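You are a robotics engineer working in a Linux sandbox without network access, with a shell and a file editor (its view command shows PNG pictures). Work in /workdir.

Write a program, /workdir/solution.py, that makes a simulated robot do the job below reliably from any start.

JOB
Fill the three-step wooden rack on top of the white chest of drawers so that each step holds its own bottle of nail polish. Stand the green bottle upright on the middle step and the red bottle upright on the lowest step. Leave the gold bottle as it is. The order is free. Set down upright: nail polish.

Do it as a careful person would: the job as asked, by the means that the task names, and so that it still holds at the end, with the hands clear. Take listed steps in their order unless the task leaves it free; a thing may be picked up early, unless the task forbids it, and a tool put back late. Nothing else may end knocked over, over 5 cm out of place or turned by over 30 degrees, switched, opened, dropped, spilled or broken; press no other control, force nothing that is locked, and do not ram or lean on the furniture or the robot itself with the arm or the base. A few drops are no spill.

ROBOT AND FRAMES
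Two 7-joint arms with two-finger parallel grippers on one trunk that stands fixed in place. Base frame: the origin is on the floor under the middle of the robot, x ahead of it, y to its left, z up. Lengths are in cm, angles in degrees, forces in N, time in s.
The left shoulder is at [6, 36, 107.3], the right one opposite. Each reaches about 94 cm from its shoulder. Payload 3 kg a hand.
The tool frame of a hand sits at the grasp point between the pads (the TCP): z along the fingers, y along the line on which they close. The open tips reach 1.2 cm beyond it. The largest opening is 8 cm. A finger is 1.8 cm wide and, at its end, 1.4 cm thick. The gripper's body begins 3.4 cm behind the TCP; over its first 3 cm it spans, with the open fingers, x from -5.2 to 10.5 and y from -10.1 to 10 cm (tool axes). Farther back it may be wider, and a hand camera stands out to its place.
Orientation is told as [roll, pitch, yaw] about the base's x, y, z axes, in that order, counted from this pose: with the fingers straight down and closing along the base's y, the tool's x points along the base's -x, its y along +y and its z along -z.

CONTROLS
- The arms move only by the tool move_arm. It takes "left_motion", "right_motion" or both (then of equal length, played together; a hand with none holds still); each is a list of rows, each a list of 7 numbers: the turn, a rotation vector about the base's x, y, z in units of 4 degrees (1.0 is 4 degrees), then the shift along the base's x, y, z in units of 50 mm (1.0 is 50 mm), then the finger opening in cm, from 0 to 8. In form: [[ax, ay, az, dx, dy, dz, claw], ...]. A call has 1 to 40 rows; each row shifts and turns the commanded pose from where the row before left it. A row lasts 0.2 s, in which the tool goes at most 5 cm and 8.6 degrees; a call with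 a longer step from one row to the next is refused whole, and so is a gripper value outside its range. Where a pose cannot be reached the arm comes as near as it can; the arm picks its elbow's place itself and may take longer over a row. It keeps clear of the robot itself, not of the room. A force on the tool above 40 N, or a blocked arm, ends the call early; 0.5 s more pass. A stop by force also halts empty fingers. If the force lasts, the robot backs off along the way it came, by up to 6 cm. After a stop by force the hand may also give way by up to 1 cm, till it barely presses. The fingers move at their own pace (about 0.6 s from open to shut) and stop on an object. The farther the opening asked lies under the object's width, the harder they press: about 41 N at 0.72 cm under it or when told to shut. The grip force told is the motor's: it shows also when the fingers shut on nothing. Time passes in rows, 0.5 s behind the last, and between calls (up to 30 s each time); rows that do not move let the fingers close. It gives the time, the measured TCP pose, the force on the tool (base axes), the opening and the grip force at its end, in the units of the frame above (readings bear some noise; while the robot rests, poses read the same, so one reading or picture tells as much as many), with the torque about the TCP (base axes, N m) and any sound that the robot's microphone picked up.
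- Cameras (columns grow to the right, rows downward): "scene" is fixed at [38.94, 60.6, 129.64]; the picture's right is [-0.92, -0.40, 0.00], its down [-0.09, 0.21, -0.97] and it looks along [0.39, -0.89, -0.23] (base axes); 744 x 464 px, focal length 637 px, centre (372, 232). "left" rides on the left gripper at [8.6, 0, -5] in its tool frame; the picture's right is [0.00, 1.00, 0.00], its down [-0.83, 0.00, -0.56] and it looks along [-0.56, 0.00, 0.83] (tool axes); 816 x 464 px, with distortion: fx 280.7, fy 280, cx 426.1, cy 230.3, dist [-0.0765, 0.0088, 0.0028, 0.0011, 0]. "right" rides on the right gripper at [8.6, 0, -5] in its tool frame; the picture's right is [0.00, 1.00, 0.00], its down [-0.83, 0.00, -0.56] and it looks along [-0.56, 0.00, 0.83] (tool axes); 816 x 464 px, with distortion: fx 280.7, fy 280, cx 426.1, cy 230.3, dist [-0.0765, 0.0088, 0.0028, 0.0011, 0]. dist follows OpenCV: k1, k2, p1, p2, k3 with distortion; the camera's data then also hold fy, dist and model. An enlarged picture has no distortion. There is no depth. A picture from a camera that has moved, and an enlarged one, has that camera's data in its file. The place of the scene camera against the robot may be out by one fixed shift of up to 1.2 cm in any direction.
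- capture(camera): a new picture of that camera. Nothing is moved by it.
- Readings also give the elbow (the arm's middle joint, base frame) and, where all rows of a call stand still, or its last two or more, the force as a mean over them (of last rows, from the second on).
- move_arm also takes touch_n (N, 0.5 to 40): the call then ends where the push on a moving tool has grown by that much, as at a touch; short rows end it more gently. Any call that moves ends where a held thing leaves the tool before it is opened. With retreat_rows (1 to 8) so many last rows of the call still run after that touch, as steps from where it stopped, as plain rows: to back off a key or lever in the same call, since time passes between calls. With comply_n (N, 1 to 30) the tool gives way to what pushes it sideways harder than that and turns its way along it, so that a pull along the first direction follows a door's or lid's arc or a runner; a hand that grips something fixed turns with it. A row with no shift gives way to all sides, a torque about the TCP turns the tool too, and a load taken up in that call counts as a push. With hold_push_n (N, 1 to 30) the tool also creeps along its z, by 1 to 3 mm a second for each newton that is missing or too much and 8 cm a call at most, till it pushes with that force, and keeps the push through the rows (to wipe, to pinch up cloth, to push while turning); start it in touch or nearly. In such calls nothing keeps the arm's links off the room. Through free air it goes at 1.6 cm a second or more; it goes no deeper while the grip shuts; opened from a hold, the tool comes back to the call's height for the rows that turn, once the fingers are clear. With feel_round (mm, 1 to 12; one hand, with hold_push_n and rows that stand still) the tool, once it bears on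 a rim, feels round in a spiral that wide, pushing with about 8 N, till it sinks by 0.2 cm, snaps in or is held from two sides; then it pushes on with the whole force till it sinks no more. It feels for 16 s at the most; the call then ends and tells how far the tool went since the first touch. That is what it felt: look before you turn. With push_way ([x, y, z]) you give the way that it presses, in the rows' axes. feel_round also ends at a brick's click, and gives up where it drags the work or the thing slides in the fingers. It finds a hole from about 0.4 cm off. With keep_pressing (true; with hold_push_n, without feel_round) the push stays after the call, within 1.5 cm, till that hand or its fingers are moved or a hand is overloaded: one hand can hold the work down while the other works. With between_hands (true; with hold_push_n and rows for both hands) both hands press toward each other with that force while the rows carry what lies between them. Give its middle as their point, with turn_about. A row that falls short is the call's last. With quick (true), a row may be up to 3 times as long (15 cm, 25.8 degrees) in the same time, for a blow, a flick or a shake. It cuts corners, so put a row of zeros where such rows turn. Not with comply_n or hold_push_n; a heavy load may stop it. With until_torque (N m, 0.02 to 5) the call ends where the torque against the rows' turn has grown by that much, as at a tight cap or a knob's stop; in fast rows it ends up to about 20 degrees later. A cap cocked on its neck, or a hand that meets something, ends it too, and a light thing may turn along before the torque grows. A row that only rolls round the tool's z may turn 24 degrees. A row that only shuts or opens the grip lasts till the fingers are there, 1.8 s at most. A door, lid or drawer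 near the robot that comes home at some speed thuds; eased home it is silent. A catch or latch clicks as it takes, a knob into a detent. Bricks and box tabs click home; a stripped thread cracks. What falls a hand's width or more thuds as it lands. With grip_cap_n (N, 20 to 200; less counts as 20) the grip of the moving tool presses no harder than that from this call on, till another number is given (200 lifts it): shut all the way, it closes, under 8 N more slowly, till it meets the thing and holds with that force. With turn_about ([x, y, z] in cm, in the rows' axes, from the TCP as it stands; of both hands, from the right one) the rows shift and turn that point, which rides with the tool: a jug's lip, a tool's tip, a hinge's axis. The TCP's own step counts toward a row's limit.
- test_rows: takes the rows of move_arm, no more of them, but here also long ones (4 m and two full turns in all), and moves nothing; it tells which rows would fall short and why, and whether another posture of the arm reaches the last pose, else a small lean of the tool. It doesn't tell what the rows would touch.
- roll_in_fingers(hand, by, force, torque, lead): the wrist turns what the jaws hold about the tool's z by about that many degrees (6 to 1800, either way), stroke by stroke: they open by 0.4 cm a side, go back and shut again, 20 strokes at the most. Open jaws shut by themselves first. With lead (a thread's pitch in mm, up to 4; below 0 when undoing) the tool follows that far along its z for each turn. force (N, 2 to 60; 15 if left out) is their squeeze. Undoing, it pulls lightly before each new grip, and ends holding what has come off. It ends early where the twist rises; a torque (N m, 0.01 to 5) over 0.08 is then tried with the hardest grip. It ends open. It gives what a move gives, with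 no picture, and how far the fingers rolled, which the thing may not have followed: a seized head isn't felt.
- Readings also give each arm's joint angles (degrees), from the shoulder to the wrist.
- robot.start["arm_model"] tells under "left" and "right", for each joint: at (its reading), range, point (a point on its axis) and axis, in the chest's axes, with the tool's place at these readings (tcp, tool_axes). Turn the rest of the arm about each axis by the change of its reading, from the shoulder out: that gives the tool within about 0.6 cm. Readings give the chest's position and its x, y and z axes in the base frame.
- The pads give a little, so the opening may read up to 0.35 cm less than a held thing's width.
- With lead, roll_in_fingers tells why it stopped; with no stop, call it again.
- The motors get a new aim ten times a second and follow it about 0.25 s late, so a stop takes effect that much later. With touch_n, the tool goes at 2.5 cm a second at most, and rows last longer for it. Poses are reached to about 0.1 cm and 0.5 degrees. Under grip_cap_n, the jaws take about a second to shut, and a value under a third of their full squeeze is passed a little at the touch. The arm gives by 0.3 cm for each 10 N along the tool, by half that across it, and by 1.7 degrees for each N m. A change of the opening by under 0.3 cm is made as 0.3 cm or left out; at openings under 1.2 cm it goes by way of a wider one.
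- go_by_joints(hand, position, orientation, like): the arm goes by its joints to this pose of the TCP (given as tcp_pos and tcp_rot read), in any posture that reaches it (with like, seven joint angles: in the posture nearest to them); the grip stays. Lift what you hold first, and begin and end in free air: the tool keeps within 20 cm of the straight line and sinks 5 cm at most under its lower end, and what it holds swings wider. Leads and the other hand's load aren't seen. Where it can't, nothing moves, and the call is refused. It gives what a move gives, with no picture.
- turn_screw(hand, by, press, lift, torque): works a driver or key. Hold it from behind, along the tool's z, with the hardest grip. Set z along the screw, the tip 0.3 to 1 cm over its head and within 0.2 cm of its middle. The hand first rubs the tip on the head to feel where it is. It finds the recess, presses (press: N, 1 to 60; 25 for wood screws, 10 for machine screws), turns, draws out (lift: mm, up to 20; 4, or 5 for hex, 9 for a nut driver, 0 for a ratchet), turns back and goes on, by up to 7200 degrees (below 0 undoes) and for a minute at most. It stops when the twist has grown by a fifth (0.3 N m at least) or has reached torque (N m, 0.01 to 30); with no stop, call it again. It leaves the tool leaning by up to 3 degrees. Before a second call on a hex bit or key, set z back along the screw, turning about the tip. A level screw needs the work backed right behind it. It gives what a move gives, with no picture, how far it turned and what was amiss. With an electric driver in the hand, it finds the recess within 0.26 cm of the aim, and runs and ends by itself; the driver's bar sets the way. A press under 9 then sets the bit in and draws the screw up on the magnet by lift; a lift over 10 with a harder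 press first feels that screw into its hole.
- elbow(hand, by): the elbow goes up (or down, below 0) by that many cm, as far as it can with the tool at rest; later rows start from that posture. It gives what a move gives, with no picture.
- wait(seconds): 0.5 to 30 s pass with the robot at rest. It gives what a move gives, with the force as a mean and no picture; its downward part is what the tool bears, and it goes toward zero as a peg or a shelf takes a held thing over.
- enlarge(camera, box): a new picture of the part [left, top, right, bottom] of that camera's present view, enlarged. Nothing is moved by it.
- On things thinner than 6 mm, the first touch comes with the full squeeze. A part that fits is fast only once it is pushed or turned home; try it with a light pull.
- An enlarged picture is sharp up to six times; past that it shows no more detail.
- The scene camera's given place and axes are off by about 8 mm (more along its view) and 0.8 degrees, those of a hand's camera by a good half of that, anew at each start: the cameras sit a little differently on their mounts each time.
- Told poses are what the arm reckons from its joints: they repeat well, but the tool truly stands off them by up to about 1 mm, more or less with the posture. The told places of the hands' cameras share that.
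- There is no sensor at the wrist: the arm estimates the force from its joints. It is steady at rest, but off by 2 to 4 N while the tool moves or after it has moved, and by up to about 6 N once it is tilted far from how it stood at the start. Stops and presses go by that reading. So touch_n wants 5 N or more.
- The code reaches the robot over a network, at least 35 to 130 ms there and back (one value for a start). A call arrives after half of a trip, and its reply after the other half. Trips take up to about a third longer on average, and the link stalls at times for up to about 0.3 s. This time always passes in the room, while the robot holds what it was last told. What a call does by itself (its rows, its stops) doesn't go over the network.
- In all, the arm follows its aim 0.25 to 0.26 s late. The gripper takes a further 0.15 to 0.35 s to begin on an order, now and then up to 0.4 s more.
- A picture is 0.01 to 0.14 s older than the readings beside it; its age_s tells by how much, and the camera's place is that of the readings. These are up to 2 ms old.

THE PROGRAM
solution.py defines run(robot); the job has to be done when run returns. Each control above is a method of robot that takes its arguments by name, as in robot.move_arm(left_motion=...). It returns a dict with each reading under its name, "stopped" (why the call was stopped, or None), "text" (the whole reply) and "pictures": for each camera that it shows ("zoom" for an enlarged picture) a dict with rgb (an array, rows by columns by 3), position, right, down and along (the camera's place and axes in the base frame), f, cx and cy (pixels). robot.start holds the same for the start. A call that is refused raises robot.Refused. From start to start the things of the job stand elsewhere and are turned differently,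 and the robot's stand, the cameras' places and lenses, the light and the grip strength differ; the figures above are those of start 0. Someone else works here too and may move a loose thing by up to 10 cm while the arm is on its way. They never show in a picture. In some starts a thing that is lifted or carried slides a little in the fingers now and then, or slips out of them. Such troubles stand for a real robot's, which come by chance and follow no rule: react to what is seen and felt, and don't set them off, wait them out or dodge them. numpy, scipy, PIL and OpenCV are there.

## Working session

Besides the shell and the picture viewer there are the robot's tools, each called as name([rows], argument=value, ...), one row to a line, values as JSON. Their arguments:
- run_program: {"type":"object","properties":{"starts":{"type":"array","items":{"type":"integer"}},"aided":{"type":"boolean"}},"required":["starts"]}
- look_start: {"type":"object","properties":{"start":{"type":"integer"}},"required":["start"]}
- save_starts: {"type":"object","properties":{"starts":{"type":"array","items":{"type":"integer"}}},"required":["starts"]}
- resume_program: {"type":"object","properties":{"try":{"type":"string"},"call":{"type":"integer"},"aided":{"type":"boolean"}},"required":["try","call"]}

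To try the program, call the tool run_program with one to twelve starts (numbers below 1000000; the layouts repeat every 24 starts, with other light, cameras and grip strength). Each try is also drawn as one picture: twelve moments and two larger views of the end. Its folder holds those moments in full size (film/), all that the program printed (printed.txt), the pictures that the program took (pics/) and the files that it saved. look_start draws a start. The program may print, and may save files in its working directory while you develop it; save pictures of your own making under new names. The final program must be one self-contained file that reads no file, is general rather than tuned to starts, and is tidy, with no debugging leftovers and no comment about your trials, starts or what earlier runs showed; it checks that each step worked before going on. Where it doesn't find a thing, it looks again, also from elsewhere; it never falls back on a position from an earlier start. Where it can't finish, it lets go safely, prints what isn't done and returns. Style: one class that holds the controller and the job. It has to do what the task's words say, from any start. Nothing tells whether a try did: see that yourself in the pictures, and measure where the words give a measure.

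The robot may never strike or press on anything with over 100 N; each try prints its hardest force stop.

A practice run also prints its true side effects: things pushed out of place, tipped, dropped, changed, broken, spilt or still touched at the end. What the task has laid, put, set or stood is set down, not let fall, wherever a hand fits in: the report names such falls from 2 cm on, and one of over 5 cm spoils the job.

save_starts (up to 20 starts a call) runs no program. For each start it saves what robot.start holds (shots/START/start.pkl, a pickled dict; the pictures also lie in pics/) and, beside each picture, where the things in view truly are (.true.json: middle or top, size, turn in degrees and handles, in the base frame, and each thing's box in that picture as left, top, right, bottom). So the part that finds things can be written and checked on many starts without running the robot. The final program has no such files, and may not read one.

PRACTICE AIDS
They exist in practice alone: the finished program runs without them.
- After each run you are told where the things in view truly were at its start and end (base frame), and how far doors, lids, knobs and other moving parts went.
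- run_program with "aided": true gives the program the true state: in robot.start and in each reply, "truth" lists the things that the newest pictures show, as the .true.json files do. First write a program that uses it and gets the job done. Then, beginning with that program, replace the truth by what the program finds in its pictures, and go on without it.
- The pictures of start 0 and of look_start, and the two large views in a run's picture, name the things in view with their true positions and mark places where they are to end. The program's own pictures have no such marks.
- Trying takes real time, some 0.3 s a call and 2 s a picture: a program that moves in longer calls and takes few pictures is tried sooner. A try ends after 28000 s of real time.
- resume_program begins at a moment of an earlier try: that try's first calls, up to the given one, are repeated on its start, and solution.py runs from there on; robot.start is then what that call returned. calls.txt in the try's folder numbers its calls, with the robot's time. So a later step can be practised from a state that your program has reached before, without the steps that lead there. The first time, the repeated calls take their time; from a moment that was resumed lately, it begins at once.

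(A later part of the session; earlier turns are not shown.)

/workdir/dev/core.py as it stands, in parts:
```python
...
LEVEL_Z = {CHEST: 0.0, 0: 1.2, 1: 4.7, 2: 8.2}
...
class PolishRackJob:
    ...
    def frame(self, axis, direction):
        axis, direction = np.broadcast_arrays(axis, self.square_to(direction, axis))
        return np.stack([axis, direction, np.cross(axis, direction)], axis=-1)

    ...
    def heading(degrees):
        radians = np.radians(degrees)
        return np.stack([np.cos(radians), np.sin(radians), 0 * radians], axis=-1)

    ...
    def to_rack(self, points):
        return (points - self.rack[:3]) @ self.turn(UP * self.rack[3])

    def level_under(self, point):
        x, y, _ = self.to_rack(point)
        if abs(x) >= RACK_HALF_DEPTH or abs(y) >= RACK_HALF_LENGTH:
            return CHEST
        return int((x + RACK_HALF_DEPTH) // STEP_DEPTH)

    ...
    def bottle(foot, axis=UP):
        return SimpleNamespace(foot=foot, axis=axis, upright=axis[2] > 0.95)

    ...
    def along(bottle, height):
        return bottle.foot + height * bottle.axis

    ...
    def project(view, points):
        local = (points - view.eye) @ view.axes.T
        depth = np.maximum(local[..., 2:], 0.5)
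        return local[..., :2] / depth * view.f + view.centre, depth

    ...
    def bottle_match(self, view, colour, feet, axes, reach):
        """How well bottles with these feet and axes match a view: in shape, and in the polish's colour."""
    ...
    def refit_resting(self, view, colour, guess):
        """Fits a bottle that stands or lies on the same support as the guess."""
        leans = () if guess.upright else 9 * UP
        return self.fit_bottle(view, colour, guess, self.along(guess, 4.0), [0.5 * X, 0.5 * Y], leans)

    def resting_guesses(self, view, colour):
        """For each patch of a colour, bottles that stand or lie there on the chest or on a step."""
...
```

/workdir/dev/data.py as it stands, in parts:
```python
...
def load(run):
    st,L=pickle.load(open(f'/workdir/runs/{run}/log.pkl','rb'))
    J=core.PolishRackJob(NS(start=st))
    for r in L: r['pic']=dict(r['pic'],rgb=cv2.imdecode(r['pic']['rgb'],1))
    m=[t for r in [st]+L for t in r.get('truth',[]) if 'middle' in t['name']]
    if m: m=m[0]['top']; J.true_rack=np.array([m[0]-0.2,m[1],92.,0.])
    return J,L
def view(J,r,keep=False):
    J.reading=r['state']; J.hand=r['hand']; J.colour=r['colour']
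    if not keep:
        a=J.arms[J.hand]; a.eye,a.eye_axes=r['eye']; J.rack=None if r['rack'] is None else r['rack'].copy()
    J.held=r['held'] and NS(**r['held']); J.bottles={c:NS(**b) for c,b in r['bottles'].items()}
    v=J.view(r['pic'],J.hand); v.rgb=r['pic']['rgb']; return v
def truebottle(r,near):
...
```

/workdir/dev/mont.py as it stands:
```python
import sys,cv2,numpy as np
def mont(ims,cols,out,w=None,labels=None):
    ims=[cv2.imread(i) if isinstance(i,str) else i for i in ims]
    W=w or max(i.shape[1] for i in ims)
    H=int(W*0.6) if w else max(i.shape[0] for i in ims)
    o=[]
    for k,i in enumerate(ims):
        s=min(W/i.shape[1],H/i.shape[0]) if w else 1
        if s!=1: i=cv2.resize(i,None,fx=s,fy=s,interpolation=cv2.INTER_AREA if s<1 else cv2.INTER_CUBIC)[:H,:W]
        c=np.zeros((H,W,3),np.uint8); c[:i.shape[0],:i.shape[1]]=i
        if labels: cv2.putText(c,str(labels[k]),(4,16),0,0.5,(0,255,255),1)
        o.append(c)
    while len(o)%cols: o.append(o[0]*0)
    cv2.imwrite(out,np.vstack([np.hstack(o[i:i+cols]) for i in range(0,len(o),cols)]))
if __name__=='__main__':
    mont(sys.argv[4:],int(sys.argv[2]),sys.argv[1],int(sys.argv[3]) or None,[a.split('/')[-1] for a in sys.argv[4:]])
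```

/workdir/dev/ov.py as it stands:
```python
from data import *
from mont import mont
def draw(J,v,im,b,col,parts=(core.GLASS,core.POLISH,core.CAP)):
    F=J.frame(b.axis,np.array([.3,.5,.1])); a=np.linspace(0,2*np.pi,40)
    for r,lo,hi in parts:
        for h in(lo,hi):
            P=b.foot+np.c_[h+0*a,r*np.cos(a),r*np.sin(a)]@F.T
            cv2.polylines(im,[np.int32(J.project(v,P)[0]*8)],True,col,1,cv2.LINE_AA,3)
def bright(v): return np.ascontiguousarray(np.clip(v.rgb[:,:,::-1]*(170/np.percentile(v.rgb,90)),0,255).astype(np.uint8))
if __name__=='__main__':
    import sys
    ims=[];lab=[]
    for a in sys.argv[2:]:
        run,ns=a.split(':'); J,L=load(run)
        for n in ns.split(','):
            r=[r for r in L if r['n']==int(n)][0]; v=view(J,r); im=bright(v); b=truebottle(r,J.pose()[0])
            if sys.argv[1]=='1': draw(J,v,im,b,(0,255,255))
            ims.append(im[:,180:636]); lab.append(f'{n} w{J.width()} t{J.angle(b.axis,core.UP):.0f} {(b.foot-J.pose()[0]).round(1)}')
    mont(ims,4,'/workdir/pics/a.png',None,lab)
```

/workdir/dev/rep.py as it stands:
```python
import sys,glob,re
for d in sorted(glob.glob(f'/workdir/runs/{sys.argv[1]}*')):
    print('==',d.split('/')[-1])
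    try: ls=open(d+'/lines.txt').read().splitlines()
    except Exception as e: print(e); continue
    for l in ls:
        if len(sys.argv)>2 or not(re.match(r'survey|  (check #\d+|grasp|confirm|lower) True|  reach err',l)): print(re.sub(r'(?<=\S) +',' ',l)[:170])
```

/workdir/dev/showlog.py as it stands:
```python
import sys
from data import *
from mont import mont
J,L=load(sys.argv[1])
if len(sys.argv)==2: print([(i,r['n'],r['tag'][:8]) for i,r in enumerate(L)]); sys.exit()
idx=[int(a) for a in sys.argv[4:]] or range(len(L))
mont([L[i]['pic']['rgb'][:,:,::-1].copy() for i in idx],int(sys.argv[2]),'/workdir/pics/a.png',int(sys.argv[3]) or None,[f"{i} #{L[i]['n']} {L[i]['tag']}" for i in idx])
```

```bash
cd /workdir/dev; sed -n 700,970p core.py; python3 rep.py 008_start3 all
```

```text
                        and self.distances(position + glass @ rotation.T).min() > 0.3 for position, rotation in poses))

    def spots(self, places, cost, axis=UP):
        """(bottle, cost) pairs for places (x, y) on the rack or chest that keep off the other bottles."""
        for x, y in places:
            ground = self.ground_under(self.from_rack((x, y, 0)))
            apart = min((np.linalg.norm((self.along(other, 2.5) - ground)[:2]) for other in self.other_bottles()),
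                        default=np.inf)
            foot = ground if axis[2] > 0.95 else ground + GLASS[0] * UP - BOTTLE_HEIGHT / 2 * axis
            on_edge = x > LANE_X[CHEST] and abs(y) > RACK_HALF_LENGTH - 3
            if apart > 4.5 and not on_edge:
                yield self.bottle(foot, axis), cost(x, y) + 0.4 * max(9 - apart, 0)

    def targets(self, hand, purpose):
        """Where a bottle may go: to its step, upright onto the chest, or lying within easy reach."""
        x, y, _ = self.to_rack(self.bottles[self.colour].foot)
        if purpose == "goal":
            places = product([LANE_X[GOALS[self.colour]]], np.arange(-11, 12, 1.0))
            return list(self.spots(places, lambda _, goal_y: 0.025 * goal_y ** 2 + 0.15 * abs(goal_y - y)))
        places = [(a, b) for a in np.linspace(LANE_X[CHEST] - 2, self.firm_x, 3) for b in range(-10, 11, 4)
                  if np.hypot(a - x, b - y) > 4 or not self.bottles[self.colour].upright]
        homeward = self.square_to(self.arms[hand].shoulder - self.rack[:3], UP)
        axes = [UP] if purpose == "stand" else [self.turn(UP * turn) @ homeward for turn in (-40, 0, 40)]
        return [spot for place, axis in product(places, axes)
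                for spot in self.spots([place], lambda a, b: 0.15 * np.hypot(a - x, b - y), axis)]

    def plan_for(self, purpose):
        """The easiest transfer of the bottle in hand that serves a purpose, if there is one."""
        bottle, plans = self.bottles[self.colour], []
        for hand in HANDS:
            targets = self.targets(hand, purpose)
            for rank, grip in enumerate(self.grips(bottle)):
                picks = self.stances(hand, grip, [(bottle, 0.0)], 6)
                places = self.stances(hand, grip, targets, 12) if picks else []
                cost = 6 * (hand != self.hand) + 5 * self.setbacks[hand, rank] + 0.3 * rank
                plans += [SimpleNamespace(hand=hand, rank=rank, grip=grip, pick=pick, place=place,
                                          cost=cost + pick.cost + place.cost)
                          for pick, place in product(picks, places)]
        for plan in sorted(plans, key=lambda plan: plan.cost)[:300]:
            if self.is_free(plan.hand, plan.grip, self.way(plan.hand, plan.grip, plan.pick.pose, plan.place)):
                return plan
        return None

    def plan(self):
        """The next transfer: onto a step if that can be done, else one that prepares for it."""
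        waiting = [colour for colour in GOALS if colour in self.bottles and not self.is_placed(colour)]
        for (upright, purpose), colour in product(PURPOSES, waiting):
            self.colour = colour
            plan = self.plan_for(purpose) if self.bottles[colour].upright == upright else None
            if plan:
                return plan
        return None

    # ------------------------------------------------------------------ the job

    def locate_rack(self):
        """Finds the rack roughly, in the first pictures or else by looking round with a hand."""
        for camera in ("scene", *HANDS):
            if self.find_rack(self.view(self.robot.start["pictures"][camera], camera) if camera == "scene"
                              else self.look(camera)):
                return True
        for hand, aside in product(HANDS, (0, 30, -30)):
            self.use(hand)
            self.swing_to(hand, self.facing(self.arms[hand].shoulder * [1, 0.5, 1] + [52, 0, 21], 50, aside))
            if self.find_rack(self.look()):
                return True
        return False

    def calibrate(self):
        """Corrects the told place of the hand's camera by the pads and by the rack from two places."""
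        pads_seen, afar = self.fit_pads(), self.pose()
        view = self.look(at=self.from_rack(SURVEY_SPOTS[0]), radius=13)
        if self.move(self.facing(self.from_rack(NEAR_VIEWPOINT), 38)):
            rack_seen = self.fit_camera_aim([view, self.look()], [afar[0], self.pose()[0]])
            self.arms[self.hand].calibrated = pads_seen and rack_seen
        self.move(afar)

    def survey(self):
        """Looks at the rack and the bottles, from more places if need be; tells if the rack is seen."""
        expected, self.bottles, rack_seen = self.bottles, {}, False
        self.rise()
        for x, y, tilt in VIEWPOINTS:
            sense = self.arms[self.hand].sense
            if not self.swing_to(self.hand, self.facing(self.from_rack((x, sense * y, SURVEY_HEIGHT)), tilt)):
                continue
            if self.width() < 7.5:
                self.set_fingers(8.0)
            rack_seen = rack_seen or self.find_rack(self.look())
            if not rack_seen:
                continue
            if not self.arms[self.hand].calibrated:
                self.calibrate()
            views = [self.look(at=self.from_rack(spot), radius=13) for spot in SURVEY_SPOTS]
            for colour in GOALS.keys() - self.bottles.keys():
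                bottle = self.find_bottle(views, colour, [expected[colour]] if colour in expected else [])
                if bottle:
                    self.bottles[colour] = bottle
                    if bottle.upright and not expected:
                        self.firm_x = min(self.firm_x, self.to_rack(bottle.foot)[0])
            if len(self.bottles) == len(GOALS):
                break
        return rack_seen

    def is_placed(self, colour):
        bottle = self.bottles.get(colour)
        return (bottle is not None and bottle.upright and self.level_under(bottle.foot) == GOALS[colour]
                and abs(self.to_rack(bottle.foot)[2] - LEVEL_Z[GOALS[colour]]) < 0.8)

    def reach_for(self, plan):
        """Brings the open fingers round the bottle, looking at it on the way; None if it has moved."""
        bottle, grip, direction = plan.pick.bottle, plan.grip, plan.pick.direction
        position, rotation = self.hovering(plan.pick.pose)
        if not self.swing_to(self.hand, (np.append(position[:2], self.rack[2] + TRAVEL_HEIGHT), rotation)):
            self.setbacks[plan.hand, plan.rank] += 1
            return None
        self.opening = grip.opening
        for near in (False, True):
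            middle = self.along(bottle, BOTTLE_HEIGHT / 2)
            fit = self.refit_resting(self.look(at=middle, radius=6), self.colour, bottle)
            if fit.match < BOTTLE_SEEN or np.linalg.norm(self.along(fit.bottle, BOTTLE_HEIGHT / 2) - middle) > 1.5:
                return None
            bottle = self.bottles[self.colour] = fit.bottle
            pose = self.holding(grip, bottle, direction)
            if not (self.move(pose, 1.5, touch_n=10) if near else self.move(self.hovering(pose))):
                self.setbacks[plan.hand, plan.rank] += 1
                return None
        return bottle if self.confirms(self.see_between_fingers(bottle), bottle) else None

    def confirms(self, fit, bottle):
        """Whether a fit shows the bottle with its cap where it was thought to be."""
        miss = np.linalg.norm(self.along(fit.bottle, GRIP_HEIGHT) - self.along(bottle, GRIP_HEIGHT))
        return fit.match > BOTTLE_HELD and miss < 1.0

    def grasp(self, grip, bottle):
        """Shuts the fingers on the bottle; tells whether they hold it as planned."""
        self.set_fingers(0.0)
        fit = self.see_between_fingers(bottle)
        if abs(self.width() - grip.width) > 0.4 or not self.confirms(fit, bottle):
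            return False
        self.held = SimpleNamespace(**vars(self.in_tool_frame(bottle)), width=grip.width,
                                    opening=grip.opening, seen=self.in_tool_frame(fit.bottle))
        self.held.foot[1] = grip.foot[1]
        return True

    def in_tool_frame(self, bottle):
        position, rotation = self.pose()
        return SimpleNamespace(foot=(bottle.foot - position) @ rotation, axis=bottle.axis @ rotation)

    def check_grip(self):
        """Looks at the carried bottle and notes how it hangs; tells whether the grip is as it was."""
        if self.width() < 0.8:
            self.held = None
            return False
        before = self.held_at(self.held.seen, self.pose())
        fit = self.see_slip(before)
        if fit.match < BOTTLE_HELD:
            return False
        slide = np.linalg.norm(self.along(fit.bottle, GRIP_HEIGHT) - self.along(before, GRIP_HEIGHT))
        unchanged = slide < 0.4 and self.angle(fit.bottle.axis, before.axis) < 7
        if not unchanged:
            self.held.seen = self.in_tool_frame(fit.bottle)
            self.held.foot, self.held.axis = self.held.seen.foot, self.held.seen.axis
        return unchanged

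    def carry(self, place):
        """Carries the bottle to just above its place; tells whether all went as planned."""
        spot, rack_confirmed = self.to_rack(place.bottle.foot), self.level_under(place.bottle.foot) == CHEST
        correction = np.zeros(3)
        for position, rotation in self.way(self.hand, self.held, self.pose(), place):
            if not rack_confirmed and self.level_under(self.held_at(self.held, (position, rotation)).foot) != CHEST:
                rack_confirmed = self.confirm_rack()
                if not rack_confirmed:
                    return False
                correction = (self.from_rack(spot) - place.bottle.foot) * [1, 1, 0]
            arrived = self.move((position + correction, rotation), 1.5)
            if not (self.check_grip() and arrived):
                return False
        return True

    def lower(self):
        """Lowers the bottle till it touches; tells whether that is about where it should."""
        for touch in (5, 8):
            self.shift(-(self.foot_gap() + 1.2) * UP, step=0.3, touch_n=touch)
            if self.width() < 0.8 or self.foot_gap() < 0.4:
                break
        return self.foot_gap() < 1.8

    def foot_gap(self):
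        """The height of the held bottle above the level beneath it."""
        bottle = self.held_at(self.held, self.pose())
        glass = self.along(bottle, GLASS[2] / 2)
        lowest = min(bottle.foot[2], self.along(bottle, GLASS[2])[2]) - GLASS[0] * np.hypot(*bottle.axis[:2])
        return lowest - self.ground_under(glass)[2]

    def let_go(self, opening):
        """Opens the fingers and backs off."""
        if self.held:
            self.bottles[self.colour] = self.resting(self.held_at(self.held, self.pose()))
        self.set_fingers(opening)
        self.held = None
        self.move(self.hovering(self.pose()), 1.5)

    def resting(self, bottle):
        """A bottle as it would stand or lie on the level beneath it."""
        ground = self.ground_under(bottle.foot)
        if bottle.axis[2] > 0.7:
            return self.bottle(ground)
        return self.bottle(ground + GLASS[0] * UP, self.square_to(bottle.axis, UP))

    def nearest_place(self):
        """The nearest place to which the held bottle can be brought as it now hangs, if any."""
        pose = self.pose()
        bottle = self.resting(self.held_at(self.held, pose))
        x, y, _ = self.to_rack(bottle.foot)
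        lanes = [min(x, LANE_X[CHEST]), LANE_X[0], LANE_X[1]] if bottle.upright else [min(x, LANE_X[CHEST] - 3)]
        targets = self.spots(product(lanes, y + np.arange(-4, 5, 2)), lambda a, b: np.hypot(a - x, b - y), bottle.axis)
        places = self.stances(self.hand, self.held, targets, 30, pose[1][:, 2])
        return next((place for place in places
                     if self.is_free(self.hand, self.held, self.way(self.hand, self.held, pose, place))), None)

    def deliver(self, place):
        """Sets the held bottle down at its place or, after a slip or a stop, at the nearest one."""
        for _ in range(MOST_DETOURS):
            if self.carry(place) and self.lower() or self.held is None:
                return
            place = self.nearest_place()
            if place is None:
                break
        self.lower()

    def transfer(self, plan):
        bottle = self.reach_for(plan)
        if bottle and self.grasp(plan.grip, bottle):
            self.deliver(plan.place)
        elif bottle:
            self.setbacks[plan.hand, plan.rank] += 1
        if self.pose()[0][2] < self.rack[2] + TRAVEL_HEIGHT - 2:
            self.let_go(plan.grip.opening)

    def work(self):
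        """Surveys and transfers in turn, till the last survey shows both bottles on their steps."""
        if not self.locate_rack():
            return
        self.use(self.hand or HANDS[0])
        for attempt in range(MOST_ATTEMPTS + 1):
            plan = self.survey() and attempt < MOST_ATTEMPTS and self.plan()
            if not plan:
                return
            if plan.hand == self.hand:
                self.transfer(plan)
            else:
                self.use(plan.hand)

    def run(self):
        try:
            self.work()
        except self.robot.Refused as refusal:
            print(f"The robot refused a call: {refusal}")
            if self.held:
                self.lower()
                self.let_go(self.held.opening)
                self.rise()
        for colour, level in GOALS.items():
            state = "stands" if self.is_placed(colour) else "is NOT seen standing"
            print(f"The {colour} bottle {state} on the {LEVEL_NAMES[level]} step.")


def run(robot):
    PolishRackJob(robot).run()
== 008_start3
cal right True [ 0.08 0.11 0.01 -0.13]
survey #10 t12 right True [ 0.08 0.11 0.01 -0.13] green [-20.1 -10.1 0. ] m[0.46 0.12] err [-0.05 0.07 0.06] tilt 0/0; red [-20.1 10.1 0. ] m[0.47 0.15] err [-0.03 0.22 0
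plan green right rank 1 from [-20.1 -10.1 0. ] to [ 0.2 -8. 4.7] cost 3.9
  reach err [-0.07 0.02 0.06] tilt 0/0 [34.1, 21.8, -17.4, 118.8, -37.9, 4.4, -128.4]
  grasp True 1.56 err [-0.07 -0.07 -0.04] tilt 0/0 seen err [-0.23 -0.09 -0.02] tilt 0/2
  check #20 True w 1.56 [-20.1 -10.1 1.2] d [0. 0. 0.] err [-0.07 0.02 -0.04] tilt 0/0
  check #22 True w 1.55 [-15.2 -9. 1.3] d [0. 0. 0.] err [-0.09 0.02 -0.01] tilt 1/0
  check #24 True w 1.55 [-10.1 -8.1 1.4] d [0. 0. 0.] err [-0.07 -0.01 0.06] tilt 0/0
  check #26 True w 1.55 [-10.2 -7.9 2.5] d [0. 0. 0.] err [-0.06 0.03 0.03] tilt 0/0
  confirm True [ 0.03 0.14 0.01 -0.09]
  check #29 True w 1.55 [-4.8 -8. 2.4] d [0. 0. 0.] err [-0.12 0.04 -0. ] tilt 0/0
  check #31 True w 1.55 [-4.8 -8. 6. ] d [0. 0. 0.] err [-0.11 0.01 -0.06] tilt 0/0
  check #33 True w 1.55 [ 0.2 -8.1 6. ] d [0. 0. 0.] err [-0.06 -0.05 -0.01] tilt 0/0
  lower True gap -0.01 [ 0.25 -8.04 4.7 ] [19.2, 53.4, -1.5, 57.9, -19.1, 33.8, -148.9]
survey #42 t47 right True [ 0.08 0.17 0.01 -0.17] green [-1.3 -7.5 6.1] [ 0.96 -0.28 0. ] m[0.27 0.07] err [ 0.57 -0.06 -0.89] tilt 0/90; red [-20.2 9.9 0. ] m[0.48 0.13]
plan red right rank 0 from [-20.2 9.9 0. ] to [-4.8 0. 1.2] cost 3.0
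  reach err [-0.06 -0.01 0.06] tilt 0/0 [40.7, 35.2, -6.8, 93.6, -10.7, 22.5, -155.0]
  grasp True 1.63 err [-0.09 -0. -0.04] tilt 0/0 seen err [-0.13 -0.01 -0. ] tilt 0/0
  check #52 True w 1.63 [-20.2 9.9 1.3] d [0. 0. 0.] err [-0.11 0. 0.02] tilt 0/0
  check #54 True w 1.63 [-16.8 6.5 1.3] d [0. 0. 0.] err [-0.03 0.02 -0.03] tilt 0/0
  check #56 True w 1.63 [-13.6 3.3 1.4] d [0. 0. 0.] err [-0.1 0.05 0.07] tilt 0/0
  check #58 True w 1.63 [-10.2 -0.1 1.2] d [0. 0. 0.] err [-0.02 0.04 0.06] tilt 0/0
  check #60 True w 1.63 [-10.2 -0.1 2.5] d [0. 0. 0.] err [-0.03 0.02 0.03] tilt 0/0
  confirm True [ 0.08 0.08 0.01 -0.25]
  check #63 True w 1.63 [-4.8 0.1 2.6] d [0. 0. 0.] err [-0.07 0.07 0.01] tilt 0/0
  lower True gap 0.00 [-4.85 0.04 1.21] [31.7, 54.3, -11.6, 58.7, -6.2, 40.3, -149.1]
survey #72 t83 right True [ 0.11 0.16 0.01 -0.18] green [-1.3 -7.5 6.1] [ 0.96 -0.28 0. ] m[0.28 0.06] err [ 0.61 -0.09 -0.89] tilt 0/90; red [-4.8 0. 1.2] m[0.35 0.1 ] e
calls 72 time 83 cpu 20 elbow 36
```

```bash
cd /workdir/dev; python3 showlog.py 008_start3 | tail -c 600; python3 - <<'E'
from data import *
from ov import *
J,L=load('008_start3')
ims=[]
for r in L:
    if r['n'] in (41,42,71,72):
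        v=view(J,r); im=bright(v); ims.append(im)
mont(ims,2,'/workdir/pics/a.png',None,['']*4)
E
```

```text
7, 14, 'reach_fo'), (8, 16, 'see_betw'), (9, 18, 'see_betw'), (10, 20, 'see_slip'), (11, 22, 'see_slip'), (12, 24, 'see_slip'), (13, 26, 'see_slip'), (14, 27, 'confirm_'), (15, 29, 'see_slip'), (16, 31, 'see_slip'), (17, 33, 'see_slip'), (18, 40, 'survey'), (19, 41, 'survey'), (20, 42, 'survey'), (21, 44, 'reach_fo'), (22, 46, 'reach_fo'), (23, 48, 'see_betw'), (24, 50, 'see_betw'), (25, 52, 'see_slip'), (26, 54, 'see_slip'), (27, 56, 'see_slip'), (28, 58, 'see_slip'), (29, 60, 'see_slip'), (30, 61, 'confirm_'), (31, 63, 'see_slip'), (32, 70, 'survey'), (33, 71, 'survey'), (34, 72, 'survey')]
```

View /workdir/pics/a.png

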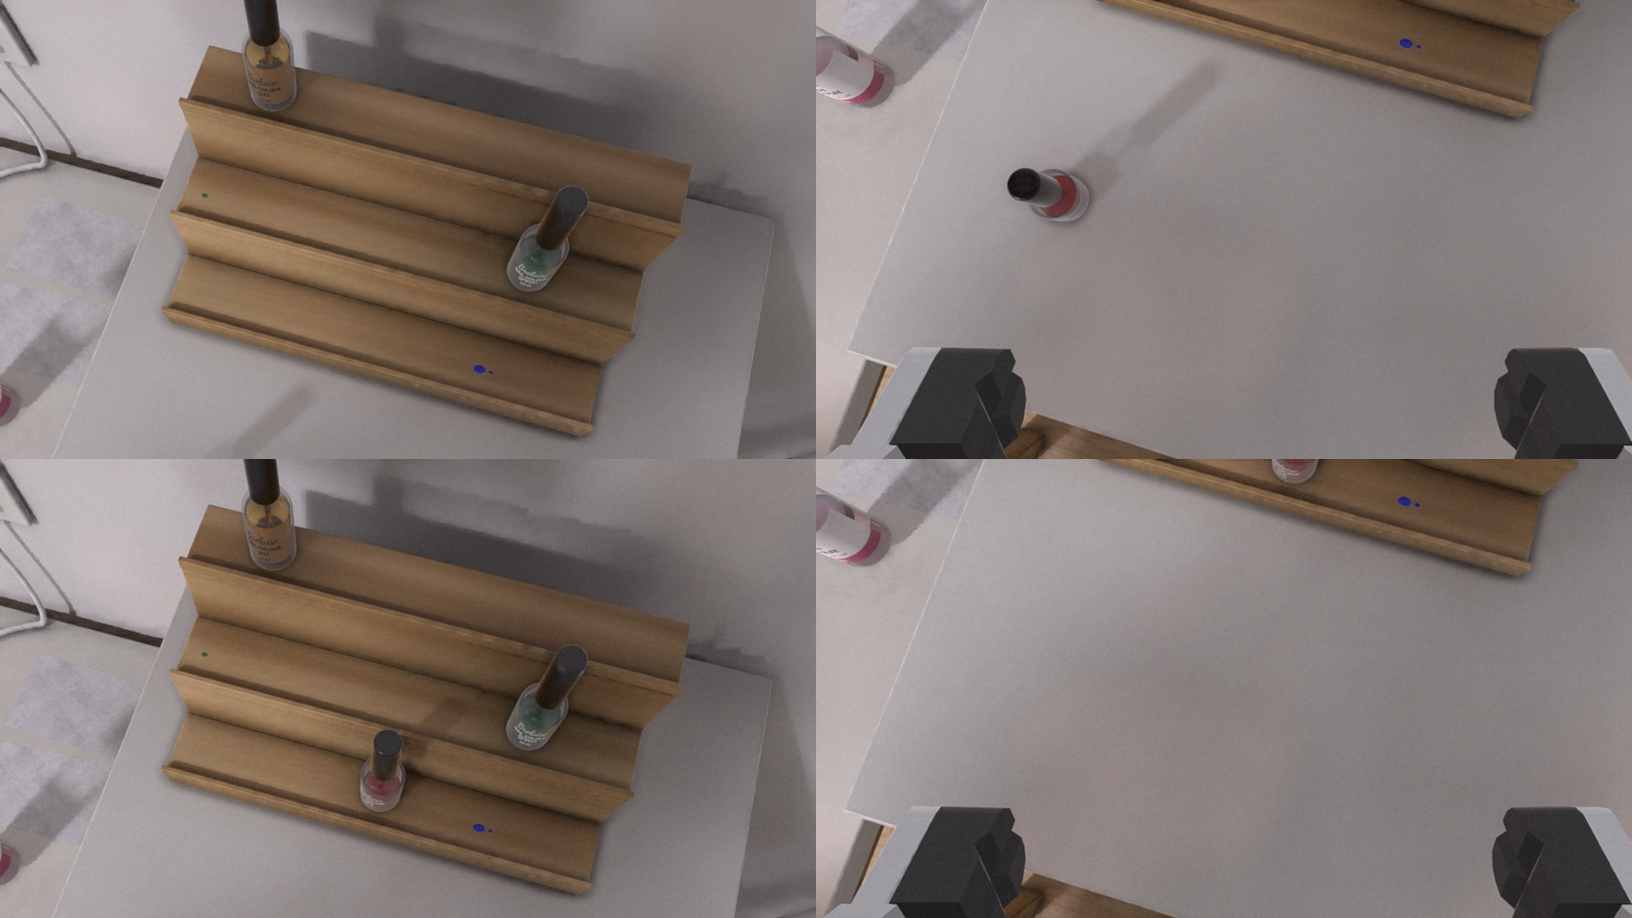

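```bash
cd /workdir/dev; python3 - <<'E'
from data import *
from ov import *
ims=[]
for run in ['008_start3','008_start8','008_start10','008_start11']:
  J,L=load(run)
  for r in L[-2:-1]:
    v=view(J,r); im=bright(v)
    for c,lv in (('green',1),('red',0)):
        tb=[t for t in r['truth'] if t['name']=='nail polish bottle' and abs(t['centre'][2]-92-2.35-core.LEVEL_Z[lv])<0.5][0]
        b=J.bottle(np.array(tb['centre'])-2.35*core.UP)
        print(run,c,'true',J.bottle_match(v,c,b.foot[None],b.axis[None],0.1)[:,0])
        for g in [b,*J.resting_guesses(v,c)]:
            f=J.refit_resting(v,c,g); print('   ',J.to_rack(f.bottle.foot),f.bottle.axis,round(f.match,2),round(f.polish,2))
        p=J.project(v,J.along(b,3))[0].astype(int)
        sl=np.s_[max(p[1]-90,0):p[1]+90,max(p[0]-70,0):p[0]+70]
        for m in ('cap','wood',c):
            ims.append(cv2.resize(cv2.cvtColor(cv2.normalize(v.maps[m][sl],None,0,255,cv2.NORM_MINMAX).astype(np.uint8),cv2.COLOR_GRAY2BGR),(210,270)))
        ims.append(cv2.resize(im[sl],(210,270)))
mont(ims,8,'/workdir/pics/a.png',None,['']*len(ims))
E
```

```text
008_start3 green true [0.26 0.05]
    [ 0.38 -8.04  4.64] [0. 0. 1.] 0.33 0.06
    [ 0.34 -8.03  4.7 ] [0. 0. 1.] 0.33 0.06
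    [-1.32 -7.5   6.1 ] [ 0.96 -0.28  0.  ] 0.33 0.06
008_start3 red true [0.27 0.07]
    [-4.73  0.05  1.14] [0. 0. 1.] 0.45 0.1
    [-4.76  0.04  1.2 ] [0. 0. 1.] 0.45 0.1
    [-6.06 -0.13  2.6 ] [0.99 0.14 0.  ] 0.31 0.13
    [-16.77  24.16   0.  ] [0. 0. 1.] 0.05 0.05
    [-18.05  23.84   1.4 ] [ 0.95 -0.31  0.  ] 0.07 0.04
008_start8 green true [0.16 0.05]
    [  0.21 -10.13   4.77] [0. 0. 1.] 0.34 0.05
    [  0.27 -10.15   4.7 ] [0. 0. 1.] 0.34 0.05
    [-0.96 -9.69  6.1 ] [ 0.94 -0.34  0.  ] 0.33 0.06
008_start8 red true [0.25 0.06]
    [-4.75 -0.09  1.27] [0. 0. 1.] 0.43 0.08
    [-4.71 -0.08  1.2 ] [0. 0. 1.] 0.43 0.08
    [-6.06 -0.32  2.6 ] [0.99 0.16 0.  ] 0.28 0.1
008_start10 green true [0.23 0.07]
    [ 0.17 -3.92  4.63] [0. 0. 1.] 0.38 0.07
    [ 0.11 -3.92  4.7 ] [0. 0. 1.] 0.38 0.07
    [-1.77 -3.86  6.1 ] [ 1.   -0.04  0.  ] 0.35 0.08
008_start10 red true [0.24 0.07]
    [-4.78  4.08  1.13] [0. 0. 1.] 0.37 0.07
    [-4.82  4.07  1.2 ] [0. 0. 1.] 0.37 0.07
    [-5.99  3.53  2.6 ] [0.91 0.42 0.  ] 0.26 0.09
008_start11 green true [0.14 0.05]
    [ 0.24 -6.    4.63] [0. 0. 1.] 0.34 0.06
    [ 0.19 -5.99  4.7 ] [0. 0. 1.] 0.34 0.06
    [-1.65 -5.58  6.1 ] [ 0.98 -0.19  0.  ] 0.34 0.07
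008_start11 red true [0.23 0.06]
    [-4.86  2.99  1.13] [0. 0. 1.] 0.39 0.07
    [-4.9   2.98  1.2 ] [0. 0. 1.] 0.39 0.07
    [-6.03  2.54  2.6 ] [0.94 0.34 0.  ] 0.28 0.1
```

View /workdir/pics/a.png

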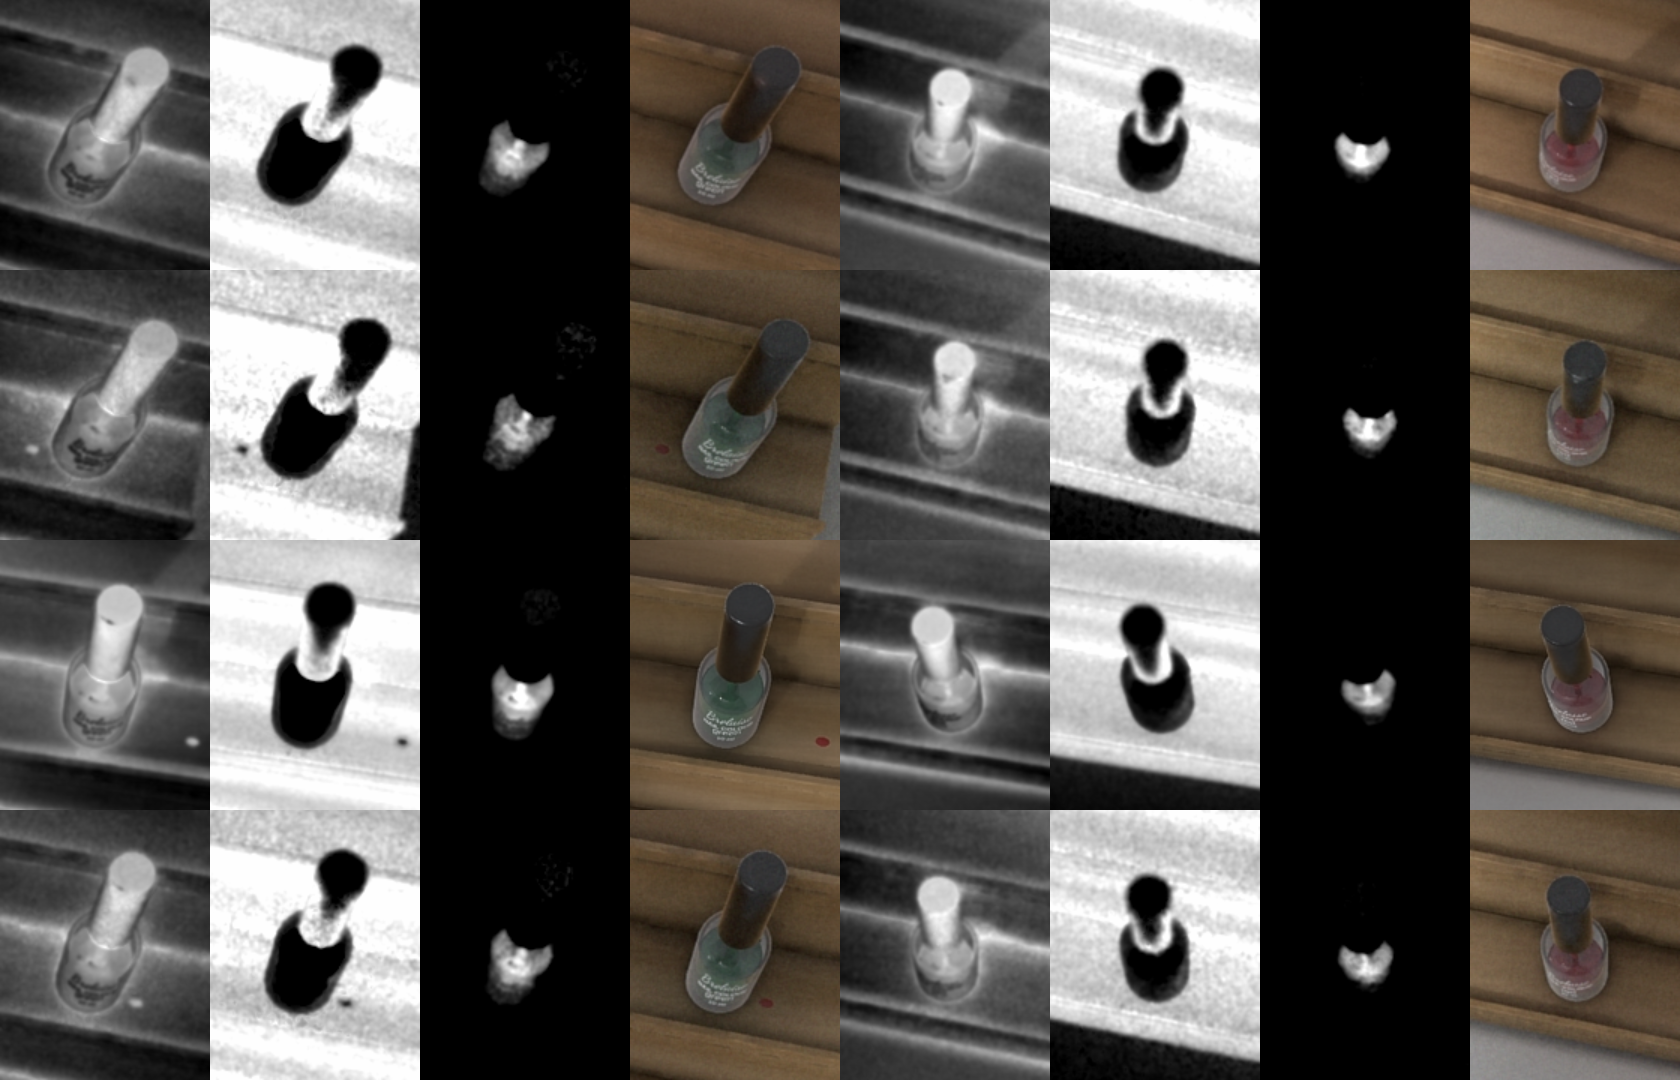

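```bash
cd /workdir/dev; python3 - <<'E'
from data import *
import glob
res={}
for d in sorted(glob.glob('/workdir/runs/00[678]*')):
  run=d.split('/')[-1]
  J,L=load(run)
  for r in L:
    if r['tag'] not in('survey','reach_for'): continue
    v=view(J,r)
    for t in r['truth']:
        if t['name']!='nail polish bottle': continue
        b=truebottle(r,np.array(t['centre']))
        p=J.project(v,J.along(b,2))[0]
        if not(30<p[0]<786 and 30<p[1]<434): continue
        ring=J.heading(np.arange(0,360,30))@J.frame(b.axis,np.array([.3,.5,.1]))[:,[1,2,0]].T
        P=np.vstack([J.along(b,h)+0.9*ring for h in(1.0,1.4,1.8)])
        px=np.float32(J.project(v,P)[0][None])
        s=[cv2.remap(v.maps[c],px,None,cv2.INTER_LINEAR).mean() for c in('green','red')]
        res.setdefault((r['tag'],J.level_under(b.foot),b.upright,t.get('colour',int(s[1]>s[0]))),[]).append(s)
for k,a in sorted(res.items()): a=np.array(a); print(k,len(a),'min',a.min(0),'max',a.max(0))
print(r['truth'][0])
E
```

```text
('reach_for', -1, np.False_, 0) 4 min [1.13 0.  ] max [1.26 0.  ]
('reach_for', -1, np.True_, 0) 48 min [0.06 0.  ] max [0.77 0.12]
('reach_for', -1, np.True_, 1) 30 min [0.   0.04] max [0.02 0.84]
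('reach_for', 0, np.True_, 1) 2 min [0.   0.58] max [0.   0.77]
('survey', -1, np.False_, 0) 6 min [1. 0.] max [1.22 0.  ]
('survey', -1, np.True_, 0) 52 min [0.34 0.  ] max [0.7  0.03]
('survey', -1, np.True_, 1) 84 min [0.   0.38] max [0.01 1.13]
('survey', 0, np.True_, 1) 37 min [0.   0.28] max [0.   0.69]
('survey', 1, np.True_, 0) 54 min [0.27 0.  ] max [0.66 0.  ]
('survey', 2, np.True_, 0) 111 min [0. 0.] max [0. 0.]
('survey', 2, np.True_, 1) 1 min [0. 0.] max [0. 0.]
{'name': 'nail polish bottle', 'centre': [95.5, -15.1, 99.0], 'size': [2.8, 2.8, 4.7], 'yaw': -90.0, 'tilt': 0, 'foot_top_z': [96.7, 101.4]}
```

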